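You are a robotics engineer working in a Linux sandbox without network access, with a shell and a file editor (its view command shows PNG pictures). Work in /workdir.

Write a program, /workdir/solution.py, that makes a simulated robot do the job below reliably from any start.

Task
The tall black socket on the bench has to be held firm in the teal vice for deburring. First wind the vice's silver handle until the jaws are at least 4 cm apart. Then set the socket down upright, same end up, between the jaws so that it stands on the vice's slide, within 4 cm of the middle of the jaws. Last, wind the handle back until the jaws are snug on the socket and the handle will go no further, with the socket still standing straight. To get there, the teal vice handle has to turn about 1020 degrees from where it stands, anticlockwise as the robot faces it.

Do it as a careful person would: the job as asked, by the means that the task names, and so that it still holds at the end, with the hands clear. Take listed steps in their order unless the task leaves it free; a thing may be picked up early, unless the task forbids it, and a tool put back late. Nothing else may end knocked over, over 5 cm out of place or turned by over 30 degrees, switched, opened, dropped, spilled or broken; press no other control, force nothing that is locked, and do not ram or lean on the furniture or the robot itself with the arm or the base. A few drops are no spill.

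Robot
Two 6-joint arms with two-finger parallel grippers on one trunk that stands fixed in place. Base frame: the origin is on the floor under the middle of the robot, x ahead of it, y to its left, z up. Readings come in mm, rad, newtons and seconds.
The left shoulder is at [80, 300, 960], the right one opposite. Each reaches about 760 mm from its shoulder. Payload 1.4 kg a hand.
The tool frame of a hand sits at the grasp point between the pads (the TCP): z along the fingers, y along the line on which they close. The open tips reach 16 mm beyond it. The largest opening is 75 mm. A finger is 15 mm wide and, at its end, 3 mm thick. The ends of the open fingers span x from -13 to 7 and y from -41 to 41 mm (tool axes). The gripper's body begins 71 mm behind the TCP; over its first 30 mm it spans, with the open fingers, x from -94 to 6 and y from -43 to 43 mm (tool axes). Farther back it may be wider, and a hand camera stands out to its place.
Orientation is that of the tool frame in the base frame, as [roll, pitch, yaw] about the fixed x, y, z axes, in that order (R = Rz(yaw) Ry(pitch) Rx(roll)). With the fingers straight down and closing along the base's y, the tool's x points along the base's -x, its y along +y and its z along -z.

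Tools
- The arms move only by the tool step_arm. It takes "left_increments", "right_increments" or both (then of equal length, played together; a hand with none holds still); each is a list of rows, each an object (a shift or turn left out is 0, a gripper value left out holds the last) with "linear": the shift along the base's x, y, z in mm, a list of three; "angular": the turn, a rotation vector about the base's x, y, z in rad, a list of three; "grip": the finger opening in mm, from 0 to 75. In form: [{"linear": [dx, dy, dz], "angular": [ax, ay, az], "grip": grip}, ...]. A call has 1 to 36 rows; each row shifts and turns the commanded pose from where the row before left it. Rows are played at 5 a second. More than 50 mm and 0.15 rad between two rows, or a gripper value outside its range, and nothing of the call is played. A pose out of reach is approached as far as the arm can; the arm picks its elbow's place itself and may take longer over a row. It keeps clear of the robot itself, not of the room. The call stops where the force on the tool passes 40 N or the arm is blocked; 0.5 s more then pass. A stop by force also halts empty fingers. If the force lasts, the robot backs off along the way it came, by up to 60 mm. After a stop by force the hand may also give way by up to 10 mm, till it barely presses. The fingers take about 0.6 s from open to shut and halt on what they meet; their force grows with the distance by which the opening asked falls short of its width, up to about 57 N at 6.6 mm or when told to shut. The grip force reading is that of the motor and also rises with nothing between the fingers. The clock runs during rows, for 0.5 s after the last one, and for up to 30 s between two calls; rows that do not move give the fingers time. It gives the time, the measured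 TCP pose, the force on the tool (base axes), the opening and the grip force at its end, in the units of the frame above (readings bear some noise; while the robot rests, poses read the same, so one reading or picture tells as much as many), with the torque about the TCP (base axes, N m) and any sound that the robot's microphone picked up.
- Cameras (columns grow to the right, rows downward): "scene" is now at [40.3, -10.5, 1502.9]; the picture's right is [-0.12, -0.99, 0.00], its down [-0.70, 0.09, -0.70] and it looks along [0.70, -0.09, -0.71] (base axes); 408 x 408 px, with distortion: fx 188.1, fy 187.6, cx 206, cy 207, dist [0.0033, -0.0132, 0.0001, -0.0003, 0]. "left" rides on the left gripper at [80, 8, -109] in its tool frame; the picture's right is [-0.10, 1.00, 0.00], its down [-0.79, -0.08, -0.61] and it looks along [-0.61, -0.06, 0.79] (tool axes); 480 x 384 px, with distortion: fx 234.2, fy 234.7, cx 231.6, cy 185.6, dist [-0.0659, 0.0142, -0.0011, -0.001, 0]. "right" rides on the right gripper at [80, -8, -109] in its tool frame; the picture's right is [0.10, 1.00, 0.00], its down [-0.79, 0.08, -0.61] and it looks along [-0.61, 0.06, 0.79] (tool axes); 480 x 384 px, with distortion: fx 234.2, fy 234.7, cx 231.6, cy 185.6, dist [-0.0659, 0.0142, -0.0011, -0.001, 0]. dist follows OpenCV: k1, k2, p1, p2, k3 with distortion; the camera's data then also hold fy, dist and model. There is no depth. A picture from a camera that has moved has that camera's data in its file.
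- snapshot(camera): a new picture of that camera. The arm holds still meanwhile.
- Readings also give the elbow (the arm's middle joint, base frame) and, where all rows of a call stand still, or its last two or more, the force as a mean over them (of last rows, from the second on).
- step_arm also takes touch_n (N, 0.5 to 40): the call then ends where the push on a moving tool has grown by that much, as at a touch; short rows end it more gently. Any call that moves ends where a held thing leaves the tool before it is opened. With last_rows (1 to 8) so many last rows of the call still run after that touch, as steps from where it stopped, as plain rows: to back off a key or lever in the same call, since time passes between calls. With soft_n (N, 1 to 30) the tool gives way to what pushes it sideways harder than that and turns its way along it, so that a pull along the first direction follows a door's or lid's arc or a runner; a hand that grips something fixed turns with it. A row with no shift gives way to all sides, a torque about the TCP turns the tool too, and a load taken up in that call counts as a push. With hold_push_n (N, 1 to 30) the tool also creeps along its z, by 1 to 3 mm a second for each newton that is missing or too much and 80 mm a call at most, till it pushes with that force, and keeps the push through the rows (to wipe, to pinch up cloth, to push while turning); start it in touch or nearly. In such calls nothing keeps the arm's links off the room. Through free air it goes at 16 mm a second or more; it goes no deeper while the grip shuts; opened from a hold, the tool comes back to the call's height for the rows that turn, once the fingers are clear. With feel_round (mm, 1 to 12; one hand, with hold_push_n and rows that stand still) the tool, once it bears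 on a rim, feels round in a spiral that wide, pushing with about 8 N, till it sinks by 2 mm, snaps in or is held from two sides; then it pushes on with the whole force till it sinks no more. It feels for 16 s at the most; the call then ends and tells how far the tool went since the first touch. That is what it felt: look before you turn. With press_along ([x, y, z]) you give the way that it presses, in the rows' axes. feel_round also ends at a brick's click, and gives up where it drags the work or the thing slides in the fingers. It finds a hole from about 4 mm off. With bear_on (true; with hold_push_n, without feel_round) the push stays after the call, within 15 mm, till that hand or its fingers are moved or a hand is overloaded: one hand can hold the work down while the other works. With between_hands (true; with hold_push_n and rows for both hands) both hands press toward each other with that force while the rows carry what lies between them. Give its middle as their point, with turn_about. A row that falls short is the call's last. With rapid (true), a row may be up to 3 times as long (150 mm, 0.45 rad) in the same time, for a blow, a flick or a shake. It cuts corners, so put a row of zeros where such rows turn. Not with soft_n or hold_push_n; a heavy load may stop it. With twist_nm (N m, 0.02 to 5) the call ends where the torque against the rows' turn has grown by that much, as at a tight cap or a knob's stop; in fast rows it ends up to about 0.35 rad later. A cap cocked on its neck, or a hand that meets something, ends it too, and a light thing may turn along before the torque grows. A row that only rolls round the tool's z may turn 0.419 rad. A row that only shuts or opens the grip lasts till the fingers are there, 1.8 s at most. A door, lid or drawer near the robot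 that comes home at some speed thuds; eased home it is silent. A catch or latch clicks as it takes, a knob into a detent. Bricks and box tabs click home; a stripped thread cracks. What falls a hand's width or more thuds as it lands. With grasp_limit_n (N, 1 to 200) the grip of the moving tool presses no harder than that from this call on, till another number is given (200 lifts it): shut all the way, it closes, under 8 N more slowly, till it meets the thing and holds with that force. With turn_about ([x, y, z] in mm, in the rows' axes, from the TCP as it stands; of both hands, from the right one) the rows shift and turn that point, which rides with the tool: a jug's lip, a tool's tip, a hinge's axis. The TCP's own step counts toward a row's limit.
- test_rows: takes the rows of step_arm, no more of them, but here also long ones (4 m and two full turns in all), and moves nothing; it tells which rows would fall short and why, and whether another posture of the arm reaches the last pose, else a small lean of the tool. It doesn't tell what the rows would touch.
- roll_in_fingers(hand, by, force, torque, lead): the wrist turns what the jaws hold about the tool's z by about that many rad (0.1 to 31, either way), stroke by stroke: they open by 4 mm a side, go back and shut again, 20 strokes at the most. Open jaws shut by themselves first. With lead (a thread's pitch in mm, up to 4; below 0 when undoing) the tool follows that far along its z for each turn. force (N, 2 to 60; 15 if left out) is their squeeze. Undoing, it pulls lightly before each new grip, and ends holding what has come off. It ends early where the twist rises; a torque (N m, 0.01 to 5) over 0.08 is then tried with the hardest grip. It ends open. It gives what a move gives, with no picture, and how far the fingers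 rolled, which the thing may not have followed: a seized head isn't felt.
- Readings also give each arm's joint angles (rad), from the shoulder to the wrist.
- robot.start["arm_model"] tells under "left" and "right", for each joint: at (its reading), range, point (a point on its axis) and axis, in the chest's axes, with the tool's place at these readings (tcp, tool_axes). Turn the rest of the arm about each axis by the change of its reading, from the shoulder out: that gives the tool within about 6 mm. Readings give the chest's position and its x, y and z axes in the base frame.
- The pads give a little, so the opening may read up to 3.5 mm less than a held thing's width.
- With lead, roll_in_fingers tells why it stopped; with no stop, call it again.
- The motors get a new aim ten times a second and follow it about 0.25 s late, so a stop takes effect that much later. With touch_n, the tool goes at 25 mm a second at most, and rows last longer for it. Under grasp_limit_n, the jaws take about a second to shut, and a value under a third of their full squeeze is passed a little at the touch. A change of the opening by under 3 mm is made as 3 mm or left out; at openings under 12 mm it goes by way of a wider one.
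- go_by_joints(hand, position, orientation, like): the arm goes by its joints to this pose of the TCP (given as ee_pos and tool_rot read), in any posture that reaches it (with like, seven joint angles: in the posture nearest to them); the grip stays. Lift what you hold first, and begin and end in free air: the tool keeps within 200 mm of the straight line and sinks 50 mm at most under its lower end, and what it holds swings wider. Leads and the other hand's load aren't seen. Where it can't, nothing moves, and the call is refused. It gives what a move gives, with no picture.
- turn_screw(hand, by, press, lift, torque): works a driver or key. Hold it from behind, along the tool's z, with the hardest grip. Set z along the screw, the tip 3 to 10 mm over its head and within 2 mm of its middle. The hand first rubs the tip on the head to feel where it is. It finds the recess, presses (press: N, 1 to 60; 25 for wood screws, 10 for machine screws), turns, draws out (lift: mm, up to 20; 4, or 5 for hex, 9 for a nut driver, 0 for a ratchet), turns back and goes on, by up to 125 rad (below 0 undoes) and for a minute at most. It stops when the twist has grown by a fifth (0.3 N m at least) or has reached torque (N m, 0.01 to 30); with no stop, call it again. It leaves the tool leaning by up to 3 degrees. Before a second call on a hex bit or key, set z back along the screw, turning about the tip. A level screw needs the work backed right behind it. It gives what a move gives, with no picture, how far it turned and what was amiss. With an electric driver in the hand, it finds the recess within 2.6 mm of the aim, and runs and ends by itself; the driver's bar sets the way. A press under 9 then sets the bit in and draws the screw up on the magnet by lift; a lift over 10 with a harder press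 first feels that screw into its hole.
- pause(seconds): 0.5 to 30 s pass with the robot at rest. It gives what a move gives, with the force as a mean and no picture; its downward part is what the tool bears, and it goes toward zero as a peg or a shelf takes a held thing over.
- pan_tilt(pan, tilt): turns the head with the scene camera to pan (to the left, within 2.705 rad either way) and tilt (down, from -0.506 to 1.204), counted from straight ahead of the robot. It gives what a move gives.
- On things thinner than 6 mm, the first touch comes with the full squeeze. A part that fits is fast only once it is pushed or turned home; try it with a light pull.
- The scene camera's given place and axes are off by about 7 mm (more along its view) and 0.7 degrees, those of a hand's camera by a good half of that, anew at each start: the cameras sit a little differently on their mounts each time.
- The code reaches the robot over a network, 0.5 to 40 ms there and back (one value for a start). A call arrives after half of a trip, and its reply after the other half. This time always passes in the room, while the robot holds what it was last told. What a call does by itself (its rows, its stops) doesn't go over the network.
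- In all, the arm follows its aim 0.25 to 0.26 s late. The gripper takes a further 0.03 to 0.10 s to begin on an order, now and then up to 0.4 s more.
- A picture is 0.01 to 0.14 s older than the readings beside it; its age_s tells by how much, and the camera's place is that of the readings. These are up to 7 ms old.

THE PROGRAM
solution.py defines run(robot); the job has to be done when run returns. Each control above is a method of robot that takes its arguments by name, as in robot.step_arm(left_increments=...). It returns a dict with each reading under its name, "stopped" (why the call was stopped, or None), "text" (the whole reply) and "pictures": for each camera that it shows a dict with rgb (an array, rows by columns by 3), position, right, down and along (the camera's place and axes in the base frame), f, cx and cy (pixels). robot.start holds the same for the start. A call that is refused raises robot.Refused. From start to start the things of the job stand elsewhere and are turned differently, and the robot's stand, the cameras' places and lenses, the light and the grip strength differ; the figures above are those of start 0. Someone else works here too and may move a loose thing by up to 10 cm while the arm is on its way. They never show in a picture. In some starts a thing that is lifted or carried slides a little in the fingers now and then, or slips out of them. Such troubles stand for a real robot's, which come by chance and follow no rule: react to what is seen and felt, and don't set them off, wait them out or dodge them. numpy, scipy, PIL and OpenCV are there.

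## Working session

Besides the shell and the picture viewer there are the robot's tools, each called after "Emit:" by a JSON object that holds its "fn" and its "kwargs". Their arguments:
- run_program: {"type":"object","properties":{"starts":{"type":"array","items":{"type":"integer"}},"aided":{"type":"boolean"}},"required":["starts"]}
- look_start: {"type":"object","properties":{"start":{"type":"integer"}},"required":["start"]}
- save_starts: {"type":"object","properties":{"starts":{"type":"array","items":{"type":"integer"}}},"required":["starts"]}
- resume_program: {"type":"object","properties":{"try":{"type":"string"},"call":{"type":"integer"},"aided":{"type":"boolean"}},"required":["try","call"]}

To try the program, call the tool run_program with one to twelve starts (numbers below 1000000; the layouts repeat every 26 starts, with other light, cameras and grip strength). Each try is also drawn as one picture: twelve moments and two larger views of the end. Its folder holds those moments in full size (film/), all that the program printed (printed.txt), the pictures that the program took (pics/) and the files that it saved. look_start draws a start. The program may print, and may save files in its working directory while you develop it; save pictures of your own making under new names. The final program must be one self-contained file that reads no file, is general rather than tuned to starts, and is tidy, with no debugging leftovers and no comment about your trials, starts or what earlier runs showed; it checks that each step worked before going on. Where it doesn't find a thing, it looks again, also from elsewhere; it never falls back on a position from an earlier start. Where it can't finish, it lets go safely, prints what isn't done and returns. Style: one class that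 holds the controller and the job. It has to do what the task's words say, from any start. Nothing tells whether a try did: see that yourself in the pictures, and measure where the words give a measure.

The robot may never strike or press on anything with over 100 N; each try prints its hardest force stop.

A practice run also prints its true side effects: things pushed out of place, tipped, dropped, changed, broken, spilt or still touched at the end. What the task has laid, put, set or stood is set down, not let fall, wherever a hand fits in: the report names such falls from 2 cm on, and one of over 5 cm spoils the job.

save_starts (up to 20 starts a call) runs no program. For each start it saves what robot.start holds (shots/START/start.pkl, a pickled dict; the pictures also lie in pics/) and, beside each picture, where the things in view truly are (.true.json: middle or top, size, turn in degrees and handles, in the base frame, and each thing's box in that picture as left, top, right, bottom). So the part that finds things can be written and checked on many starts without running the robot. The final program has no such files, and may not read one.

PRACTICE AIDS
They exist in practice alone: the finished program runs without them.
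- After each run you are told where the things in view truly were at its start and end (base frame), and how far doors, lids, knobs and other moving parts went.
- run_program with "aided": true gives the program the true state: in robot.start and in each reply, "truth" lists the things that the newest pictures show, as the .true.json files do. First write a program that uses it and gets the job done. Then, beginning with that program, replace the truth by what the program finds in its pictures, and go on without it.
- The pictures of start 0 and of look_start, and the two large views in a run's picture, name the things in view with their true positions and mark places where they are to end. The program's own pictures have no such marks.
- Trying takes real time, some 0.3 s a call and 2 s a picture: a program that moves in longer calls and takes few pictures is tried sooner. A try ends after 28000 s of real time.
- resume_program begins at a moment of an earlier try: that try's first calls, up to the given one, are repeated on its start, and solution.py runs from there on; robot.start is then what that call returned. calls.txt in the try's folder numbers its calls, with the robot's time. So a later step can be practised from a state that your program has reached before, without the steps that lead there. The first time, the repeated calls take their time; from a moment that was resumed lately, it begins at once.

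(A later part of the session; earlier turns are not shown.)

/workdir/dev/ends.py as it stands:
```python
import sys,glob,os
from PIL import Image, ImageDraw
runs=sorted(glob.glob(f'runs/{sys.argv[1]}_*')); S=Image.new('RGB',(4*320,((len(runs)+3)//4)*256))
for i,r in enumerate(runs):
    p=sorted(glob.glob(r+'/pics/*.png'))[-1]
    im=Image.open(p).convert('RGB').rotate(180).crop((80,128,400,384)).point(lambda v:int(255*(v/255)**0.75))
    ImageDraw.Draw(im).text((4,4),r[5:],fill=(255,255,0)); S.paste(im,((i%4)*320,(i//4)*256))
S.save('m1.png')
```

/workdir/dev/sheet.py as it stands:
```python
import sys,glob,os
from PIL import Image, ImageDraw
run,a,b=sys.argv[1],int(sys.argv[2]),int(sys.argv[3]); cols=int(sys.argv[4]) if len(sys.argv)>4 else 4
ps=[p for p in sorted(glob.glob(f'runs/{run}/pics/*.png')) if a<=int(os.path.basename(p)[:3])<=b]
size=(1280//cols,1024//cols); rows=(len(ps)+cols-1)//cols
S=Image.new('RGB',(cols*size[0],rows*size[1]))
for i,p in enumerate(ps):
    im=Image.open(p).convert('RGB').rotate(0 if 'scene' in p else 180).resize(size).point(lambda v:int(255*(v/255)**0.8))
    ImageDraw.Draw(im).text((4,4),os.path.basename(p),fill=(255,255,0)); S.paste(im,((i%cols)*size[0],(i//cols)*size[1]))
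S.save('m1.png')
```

Emit:
{"fn": "run_program", "kwargs": {"starts": [2104,2105,48213,77031,135790,246802,311457,424243,590118,663904,781250,912346]}}

```text
start 2104: the program ran to its end; ended at 379 s after 200 calls; force stops 0; side effects: none; picture: runs/047_start2104/film.png
truly, at the start (base frame, mm): teal vice handle middle [533.0, 170.0, 915.0], turned to 1620.0 degrees (shut 0.0, open 2880.0); impact socket middle [610.0, -50.0, 877.0], turned -90.0 degrees; socket middle [600.0, 351.0, 859.0], turned -90.0 degrees; teal vice jaw middle [622.0, 170.0, 930.0], slid to 27.0 (shut 0.0, open 48.0); socket middle [441.0, 722.0, 949.0], turned -101.0 degrees
truly, at the end (base frame, mm): teal vice handle middle [528.0, 170.0, 915.0], turned to 1926.1 degrees (shut 0.0, open 2880.0); impact socket middle [625.0, 168.0, 974.0], turned -75.0 degrees; socket middle [600.0, 351.0, 859.0], turned -90.0 degrees
truly, parts that move: teal vice handle turns from 0 (shut) to 2880 (open) degrees: 1620 at the start, 1620 to 2789.6 on the way, 1926.1 at the end; teal vice jaw slides from 0 (shut) to 48 (open) mm: 27 at the start, 27 to 46.5 on the way, 32.1 at the end
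The socket stands clamped in the vice.

start 2105: the program ran to its end; ended at 385 s after 207 calls; force stops 0; side effects: none; picture: runs/047_start2105/film.png
truly, at the start (base frame, mm): teal vice handle middle [533.0, 120.0, 915.0], turned to 1620.0 degrees (shut 0.0, open 2880.0); impact socket middle [610.0, -100.0, 877.0], turned -90.0 degrees; socket middle [600.0, 301.0, 859.0], turned -90.0 degrees; teal vice jaw middle [622.0, 120.0, 930.0], slid to 27.0 (shut 0.0, open 48.0)
truly, at the end (base frame, mm): teal vice handle middle [528.0, 120.0, 915.0], turned to 1925.8 degrees (shut 0.0, open 2880.0); impact socket middle [625.0, 118.0, 974.0], turned -75.0 degrees; socket middle [441.0, 672.0, 949.0], turned -101.0 degrees; socket middle [600.0, 301.0, 859.0], turned -90.0 degrees
truly, parts that move: teal vice handle turns from 0 (shut) to 2880 (open) degrees: 1620 at the start, 1615.4 to 2789.2 on the way, 1925.8 at the end; teal vice jaw slides from 0 (shut) to 48 (open) mm: 27 at the start, 26.9 to 46.5 on the way, 32.1 at the end
The socket stands clamped in the vice.

start 48213: the program ran to its end; ended at 379 s after 205 calls; force stops 0; side effects: none; picture: runs/047_start48213/film.png
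truly, at the start (base frame, mm): teal vice handle middle [533.0, 20.0, 915.0], turned to 1620.0 degrees (shut 0.0, open 2880.0); impact socket middle [610.0, -200.0, 877.0], turned -90.0 degrees; teal vice jaws top [630.0, 20.0, 937.0], turned -90.0 degrees; socket middle [600.0, 201.0, 859.0], turned -90.0 degrees; teal vice jaw middle [622.0, 20.0, 930.0], slid to 27.0 (shut 0.0, open 48.0)
truly, at the end (base frame, mm): teal vice handle middle [528.0, 20.0, 915.0], turned to 1924.9 degrees (shut 0.0, open 2880.0); impact socket middle [625.0, 23.0, 974.0], turned -75.0 degrees; teal vice jaws top [630.0, 20.0, 937.0], turned -90.0 degrees
truly, parts that move: teal vice handle turns from 0 (shut) to 2880 (open) degrees: 1620 at the start, 1617.7 to 2791 on the way, 1924.9 at the end; teal vice jaw slides from 0 (shut) to 48 (open) mm: 27 at the start, 27 to 46.5 on the way, 32.1 at the end
The socket stands clamped in the vice.

start 77031: the program ran to its end; ended at 374 s after 202 calls; force stops 0; side effects: none; picture: runs/047_start77031/film.png
truly, at the start (base frame, mm): teal vice handle middle [583.0, 70.0, 915.0], turned to 1620.0 degrees (shut 0.0, open 2880.0); impact socket middle [660.0, -150.0, 877.0], turned -90.0 degrees; socket middle [650.0, 251.0, 859.0], turned -90.0 degrees; teal vice jaw middle [672.0, 70.0, 930.0], slid to 27.0 (shut 0.0, open 48.0)
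truly, at the end (base frame, mm): teal vice handle middle [578.0, 70.0, 915.0], turned to 1925.9 degrees (shut 0.0, open 2880.0); impact socket middle [675.0, 67.0, 974.0], turned -75.0 degrees; socket middle [491.0, 622.0, 949.0], turned -101.0 degrees
truly, parts that move: teal vice handle turns from 0 (shut) to 2880 (open) degrees: 1620 at the start, 1617 to 2790.4 on the way, 1925.9 at the end; teal vice jaw slides from 0 (shut) to 48 (open) mm: 27 at the start, 26.9 to 46.5 on the way, 32.1 at the end
The socket stands clamped in the vice.

start 135790: the program ran to its end; ended at 380 s after 205 calls; force stops 0; side effects: none; picture: runs/047_start135790/film.png
truly, at the start (base frame, mm): teal vice handle middle [533.0, 70.0, 915.0], turned to 1620.0 degrees (shut 0.0, open 2880.0); impact socket middle [610.0, -150.0, 877.0], turned -90.0 degrees; socket middle [600.0, 251.0, 859.0], turned -90.0 degrees; teal vice jaw middle [622.0, 70.0, 930.0], slid to 27.0 (shut 0.0, open 48.0)
truly, at the end (base frame, mm): teal vice handle middle [528.0, 70.0, 915.0], turned to 1925.5 degrees (shut 0.0, open 2880.0); impact socket middle [625.0, 70.0, 974.0], turned -75.0 degrees; socket middle [441.0, 622.0, 949.0], turned -101.0 degrees; socket middle [600.0, 251.0, 859.0], turned -90.0 degrees
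truly, parts that move: teal vice handle turns from 0 (shut) to 2880 (open) degrees: 1620 at the start, 1616.5 to 2789.7 on the way, 1925.5 at the end; teal vice jaw slides from 0 (shut) to 48 (open) mm: 27 at the start, 26.9 to 46.5 on the way, 32.1 at the end
The socket stands clamped in the vice.

start 246802: the program ran to its end; ended at 375 s after 206 calls; force stops 0; side effects: none; picture: runs/047_start246802/film.png
truly, at the start (base frame, mm): teal vice handle middle [583.0, 70.0, 915.0], turned to 1620.0 degrees (shut 0.0, open 2880.0); impact socket middle [660.0, -150.0, 877.0], turned -90.0 degrees; socket middle [650.0, 251.0, 859.0], turned -90.0 degrees; teal vice jaw middle [672.0, 70.0, 930.0], slid to 27.0 (shut 0.0, open 48.0)
truly, at the end (base frame, mm): teal vice handle middle [578.0, 70.0, 915.0], turned to 1925.1 degrees (shut 0.0, open 2880.0); impact socket middle [675.0, 70.0, 974.0], turned -75.0 degrees; socket middle [491.0, 622.0, 949.0], turned -101.0 degrees
truly, parts that move: teal vice handle turns from 0 (shut) to 2880 (open) degrees: 1620 at the start, 1617.9 to 2789.2 on the way, 1925.1 at the end; teal vice jaw slides from 0 (shut) to 48 (open) mm: 27 at the start, 27 to 46.5 on the way, 32.1 at the end
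The socket stands clamped in the vice.

start 311457: the program ran to its end; ended at 368 s after 197 calls; force stops 0; side effects: none; picture: runs/047_start311457/film.png
truly, at the start (base frame, mm): teal vice handle middle [533.0, 20.0, 915.0], turned to 1620.0 degrees (shut 0.0, open 2880.0); impact socket middle [610.0, -200.0, 877.0], turned -90.0 degrees; teal vice jaws top [630.0, 20.0, 937.0], turned -90.0 degrees; socket middle [600.0, 201.0, 859.0], turned -90.0 degrees; teal vice jaw middle [622.0, 20.0, 930.0], slid to 27.0 (shut 0.0, open 48.0)
truly, at the end (base frame, mm): teal vice handle middle [528.0, 20.0, 915.0], turned to 1926.0 degrees (shut 0.0, open 2880.0); impact socket middle [625.0, 19.0, 974.0], turned -75.0 degrees; teal vice jaws top [630.0, 20.0, 937.0], turned -90.0 degrees; moving half of the red hose pliers middle [447.0, 716.0, 936.0], turned to 0.0 degrees (shut 0.0, open 30.0); hose pliers middle [463.0, 708.0, 936.0], turned -85.0 degrees; socket middle [600.0, 201.0, 859.0], turned -90.0 degrees
truly, parts that move: teal vice handle turns from 0 (shut) to 2880 (open) degrees: 1620 at the start, 1617.2 to 2788.7 on the way, 1926 at the end; teal vice jaw slides from 0 (shut) to 48 (open) mm: 27 at the start, 27 to 46.5 on the way, 32.1 at the end; moving half of the red hose pliers turns from 0 (shut) to 30 (open) degrees: 0 at the start, 0 to 0 on the way, 0 at the end
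The socket stands clamped in the vice.

start 424243: the program ran to its end; ended at 426 s after 223 calls; force stops 0; side effects: none; picture: runs/047_start424243/film.png
truly, at the start (base frame, mm): teal vice handle middle [633.0, 70.0, 915.0], turned to 1620.0 degrees (shut 0.0, open 2880.0); impact socket middle [710.0, -150.0, 877.0], turned -90.0 degrees; socket middle [700.0, 251.0, 859.0], turned -90.0 degrees; socket middle [541.0, 622.0, 949.0], turned -101.0 degrees; teal vice jaw middle [722.0, 70.0, 930.0], slid to 27.0 (shut 0.0, open 48.0)
truly, at the end (base frame, mm): teal vice handle middle [628.0, 70.0, 915.0], turned to 1925.8 degrees (shut 0.0, open 2880.0); impact socket middle [725.0, 72.0, 974.0], turned -75.0 degrees; socket middle [541.0, 622.0, 949.0], turned -101.0 degrees
truly, parts that move: teal vice handle turns from 0 (shut) to 2880 (open) degrees: 1620 at the start, 1617.5 to 2790 on the way, 1925.8 at the end; teal vice jaw slides from 0 (shut) to 48 (open) mm: 27 at the start, 27 to 46.5 on the way, 32.1 at the end
The socket stands clamped in the vice.

start 590118: the program ran to its end; ended at 520 s after 283 calls; force stops 0; side effects: none; picture: runs/047_start590118/film.png
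truly, at the start (base frame, mm): teal vice handle middle [633.0, 70.0, 915.0], turned to 1620.0 degrees (shut 0.0, open 2880.0); impact socket middle [710.0, -150.0, 877.0], turned -90.0 degrees; teal vice jaws top [729.0, 70.0, 937.0], turned -90.0 degrees; socket middle [700.0, 251.0, 859.0], turned -90.0 degrees; teal vice jaw middle [722.0, 70.0, 930.0], slid to 27.0 (shut 0.0, open 48.0)
truly, at the end (base frame, mm): teal vice handle middle [628.0, 70.0, 915.0], turned to 1924.9 degrees (shut 0.0, open 2880.0); impact socket middle [725.0, 70.0, 974.0], turned -75.0 degrees; socket middle [541.0, 622.0, 949.0], turned -101.0 degrees
truly, parts that move: teal vice handle turns from 0 (shut) to 2880 (open) degrees: 1620 at the start, 1618.3 to 2791.3 on the way, 1924.9 at the end; teal vice jaw slides from 0 (shut) to 48 (open) mm: 27 at the start, 27 to 46.5 on the way, 32.1 at the end
The socket stands clamped in the vice.

start 663904: the program ran to its end; ended at 381 s after 210 calls; force stops 0; side effects: none; picture: runs/047_start663904/film.png
truly, at the start (base frame, mm): teal vice handle middle [533.0, 70.0, 915.0], turned to 1620.0 degrees (shut 0.0, open 2880.0); impact socket middle [610.0, -150.0, 877.0], turned -90.0 degrees; teal vice jaws top [630.0, 70.0, 937.0], turned -90.0 degrees; socket middle [600.0, 251.0, 859.0], turned -90.0 degrees; teal vice jaw middle [622.0, 70.0, 930.0], slid to 27.0 (shut 0.0, open 48.0)
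truly, at the end (base frame, mm): teal vice handle middle [528.0, 70.0, 915.0], turned to 1925.0 degrees (shut 0.0, open 2880.0); impact socket middle [625.0, 75.0, 974.0], turned -75.0 degrees; teal vice jaws top [630.0, 70.0, 937.0], turned -90.0 degrees; socket middle [441.0, 622.0, 949.0], turned -101.0 degrees; socket middle [600.0, 251.0, 859.0], turned -90.0 degrees
truly, parts that move: teal vice handle turns from 0 (shut) to 2880 (open) degrees: 1620 at the start, 1618.2 to 2792.5 on the way, 1925 at the end; teal vice jaw slides from 0 (shut) to 48 (open) mm: 27 at the start, 27 to 46.5 on the way, 32.1 at the end
The socket stands clamped in the vice.

start 781250: the program ran to its end; ended at 377 s after 204 calls; force stops 0; side effects: none; picture: runs/047_start781250/film.png
truly, at the start (base frame, mm): teal vice handle middle [533.0, 70.0, 915.0], turned to 1620.0 degrees (shut 0.0, open 2880.0); impact socket middle [610.0, -150.0, 877.0], turned -90.0 degrees; teal vice jaws top [630.0, 70.0, 937.0], turned -90.0 degrees; socket middle [600.0, 251.0, 859.0], turned -90.0 degrees; teal vice jaw middle [622.0, 70.0, 930.0], slid to 27.0 (shut 0.0, open 48.0)
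truly, at the end (base frame, mm): teal vice handle middle [528.0, 70.0, 915.0], turned to 1925.2 degrees (shut 0.0, open 2880.0); impact socket middle [625.0, 72.0, 974.0], turned -75.0 degrees; teal vice jaws top [630.0, 70.0, 937.0], turned -90.0 degrees; socket middle [441.0, 622.0, 949.0], turned -101.0 degrees; socket middle [600.0, 251.0, 859.0], turned -90.0 degrees; hose pliers middle [463.0, 758.0, 936.0], turned -85.0 degrees
truly, parts that move: teal vice handle turns from 0 (shut) to 2880 (open) degrees: 1620 at the start, 1617.3 to 2789.8 on the way, 1925.2 at the end; teal vice jaw slides from 0 (shut) to 48 (open) mm: 27 at the start, 27 to 46.5 on the way, 32.1 at the end; moving half of the red hose pliers turns from 0 (shut) to 30 (open) degrees: 0 at the start, 0 to 0 on the way, 0 at the end
The socket stands clamped in the vice.

start 912346: the program ran to its end; ended at 371 s after 195 calls; force stops 0; side effects: none; picture: runs/047_start912346/film.png
truly, at the start (base frame, mm): teal vice handle middle [583.0, 20.0, 915.0], turned to 1620.0 degrees (shut 0.0, open 2880.0); impact socket middle [660.0, -200.0, 877.0], turned -90.0 degrees; teal vice jaws top [680.0, 20.0, 937.0], turned -90.0 degrees; socket middle [650.0, 201.0, 859.0], turned -90.0 degrees; teal vice jaw middle [672.0, 20.0, 930.0], slid to 27.0 (shut 0.0, open 48.0)
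truly, at the end (base frame, mm): teal vice handle middle [578.0, 20.0, 915.0], turned to 1925.9 degrees (shut 0.0, open 2880.0); impact socket middle [675.0, 19.0, 974.0], turned -75.0 degrees; teal vice jaws top [680.0, 20.0, 937.0], turned -90.0 degrees; socket middle [491.0, 572.0, 949.0], turned -101.0 degrees
truly, parts that move: teal vice handle turns from 0 (shut) to 2880 (open) degrees: 1620 at the start, 1618.4 to 2790.2 on the way, 1925.9 at the end; teal vice jaw slides from 0 (shut) to 48 (open) mm: 27 at the start, 27 to 46.5 on the way, 32.1 at the end
The socket stands clamped in the vice.
```

```bash
cd /workdir && for d in runs/047_*; do echo "$d scene=$(ls $d/pics | grep -c 'scene.png')"; done; ls runs/047_start590118/pics | grep png | tr '\n' ' '; python3 dev/ends.py 047 && cp m1.png m2.png && python3 dev/sheet.py 047_start590118 105 225 6
```

```text
runs/047_start135790 scene=2
runs/047_start2104 scene=2
runs/047_start2105 scene=2
runs/047_start246802 scene=2
runs/047_start311457 scene=2
runs/047_start424243 scene=3
runs/047_start48213 scene=2
runs/047_start590118 scene=5
runs/047_start663904 scene=2
runs/047_start77031 scene=2
runs/047_start781250 scene=2
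runs/047_start912346 scene=2
000_left.png 000_right.png 000_scene.png 004_right.png 008_right.png 022_right.png 036_right.png 050_right.png 064_right.png 078_right.png 092_right.png 104_right.png 107_scene.png 109_right.png 112_right.png 114_right.png 116_right.png 118_right.png 126_scene.png 128_right.png 130_right.png 134_right.png 137_right.png 140_right.png 142_right.png 144_right.png 146_right.png 154_scene.png 156_right.png 158_right.png 161_right.png 165_right.png 167_right.png 169_right.png 172_right.png 174_right.png 179_right.png 189_scene.png 191_left.png 193_left.png 195_left.png 197_left.png 204_left.png 206_left.png 208_left.png 210_left.png 212_left.png 215_left.png 217_left.png 219_left.png 227_left.png 232_right.png 235_right.png 246_right.png 258_right.png 270_right.png 282_right.png 299_right.png 321_right.png 
```

View /workdir/m1.png

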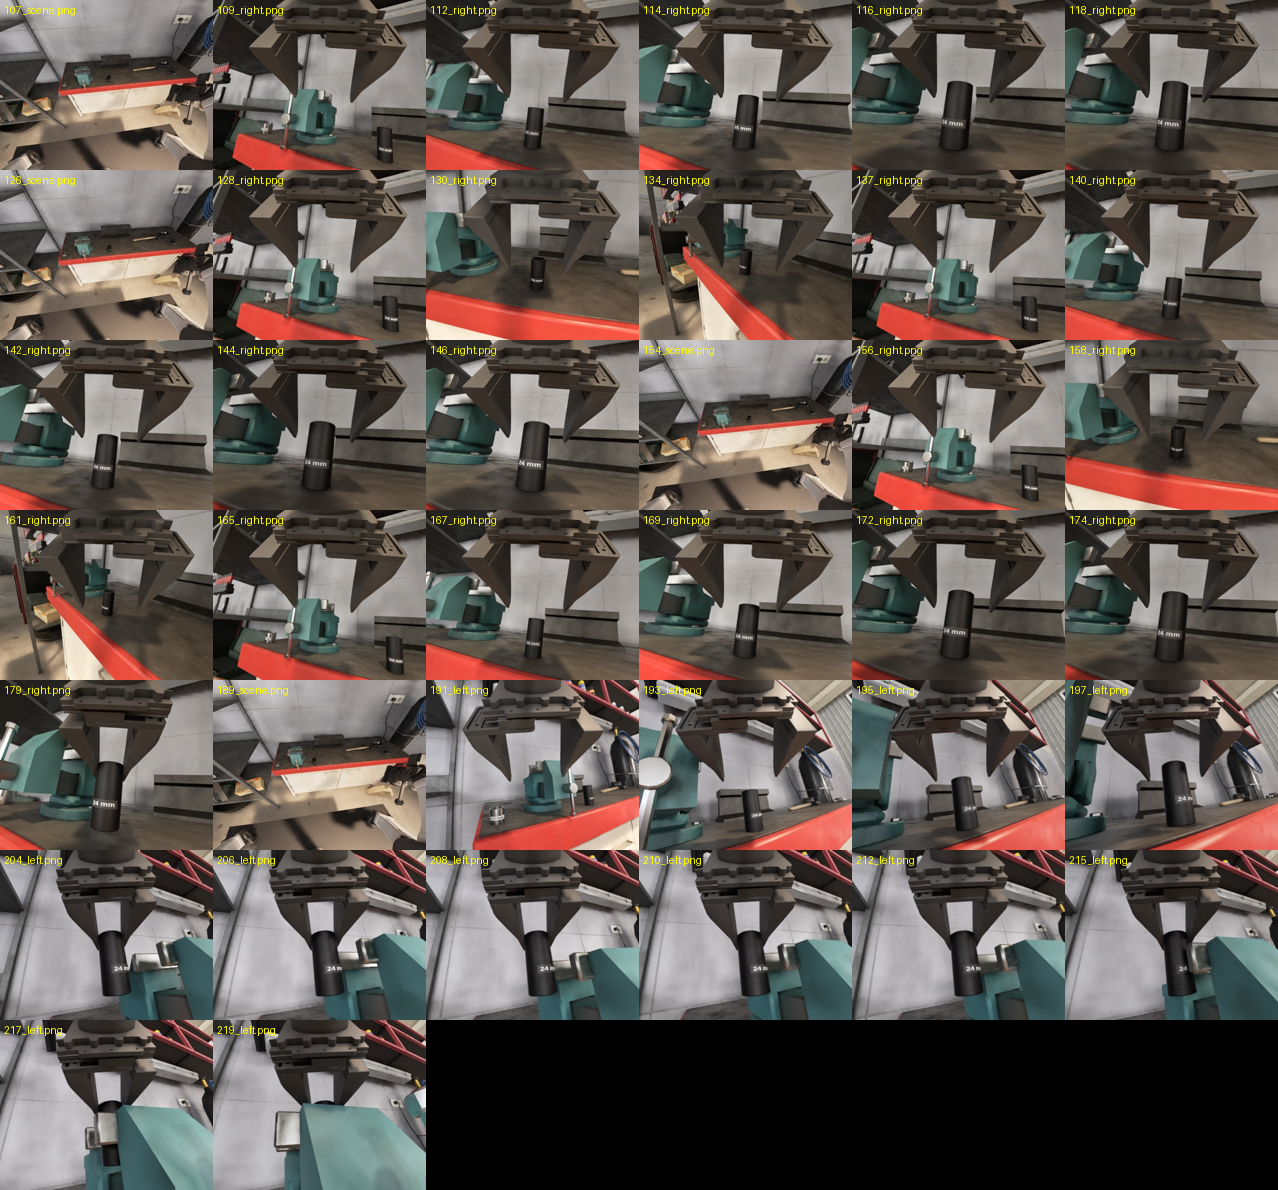

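View /workdir/m2.png

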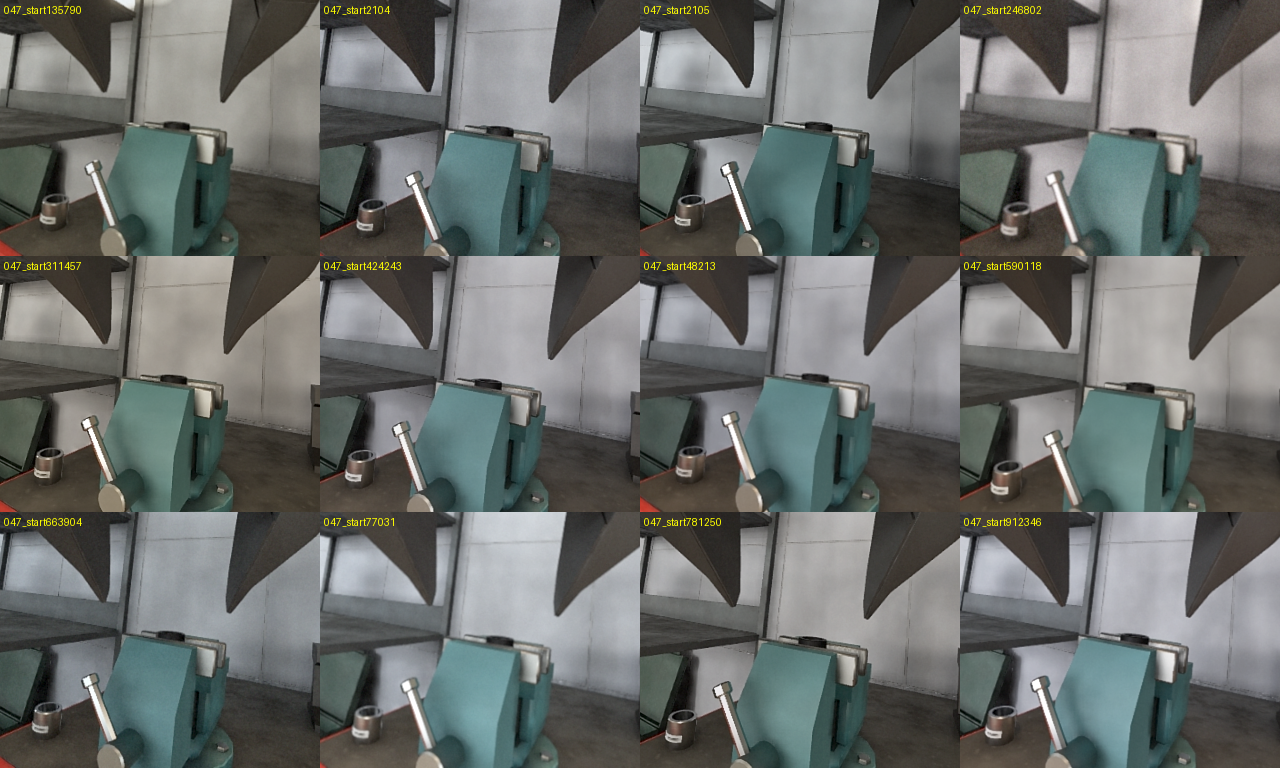

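```bash
cd /workdir && cmp solution.py runs/047_start590118/solution.py && cmp solution.py runs/045_start2080/solution.py && echo same && grep -c "^class " solution.py && grep -nE "pickle|truth|open\(" solution.py | wc -l
```

```text
same
1
0
```

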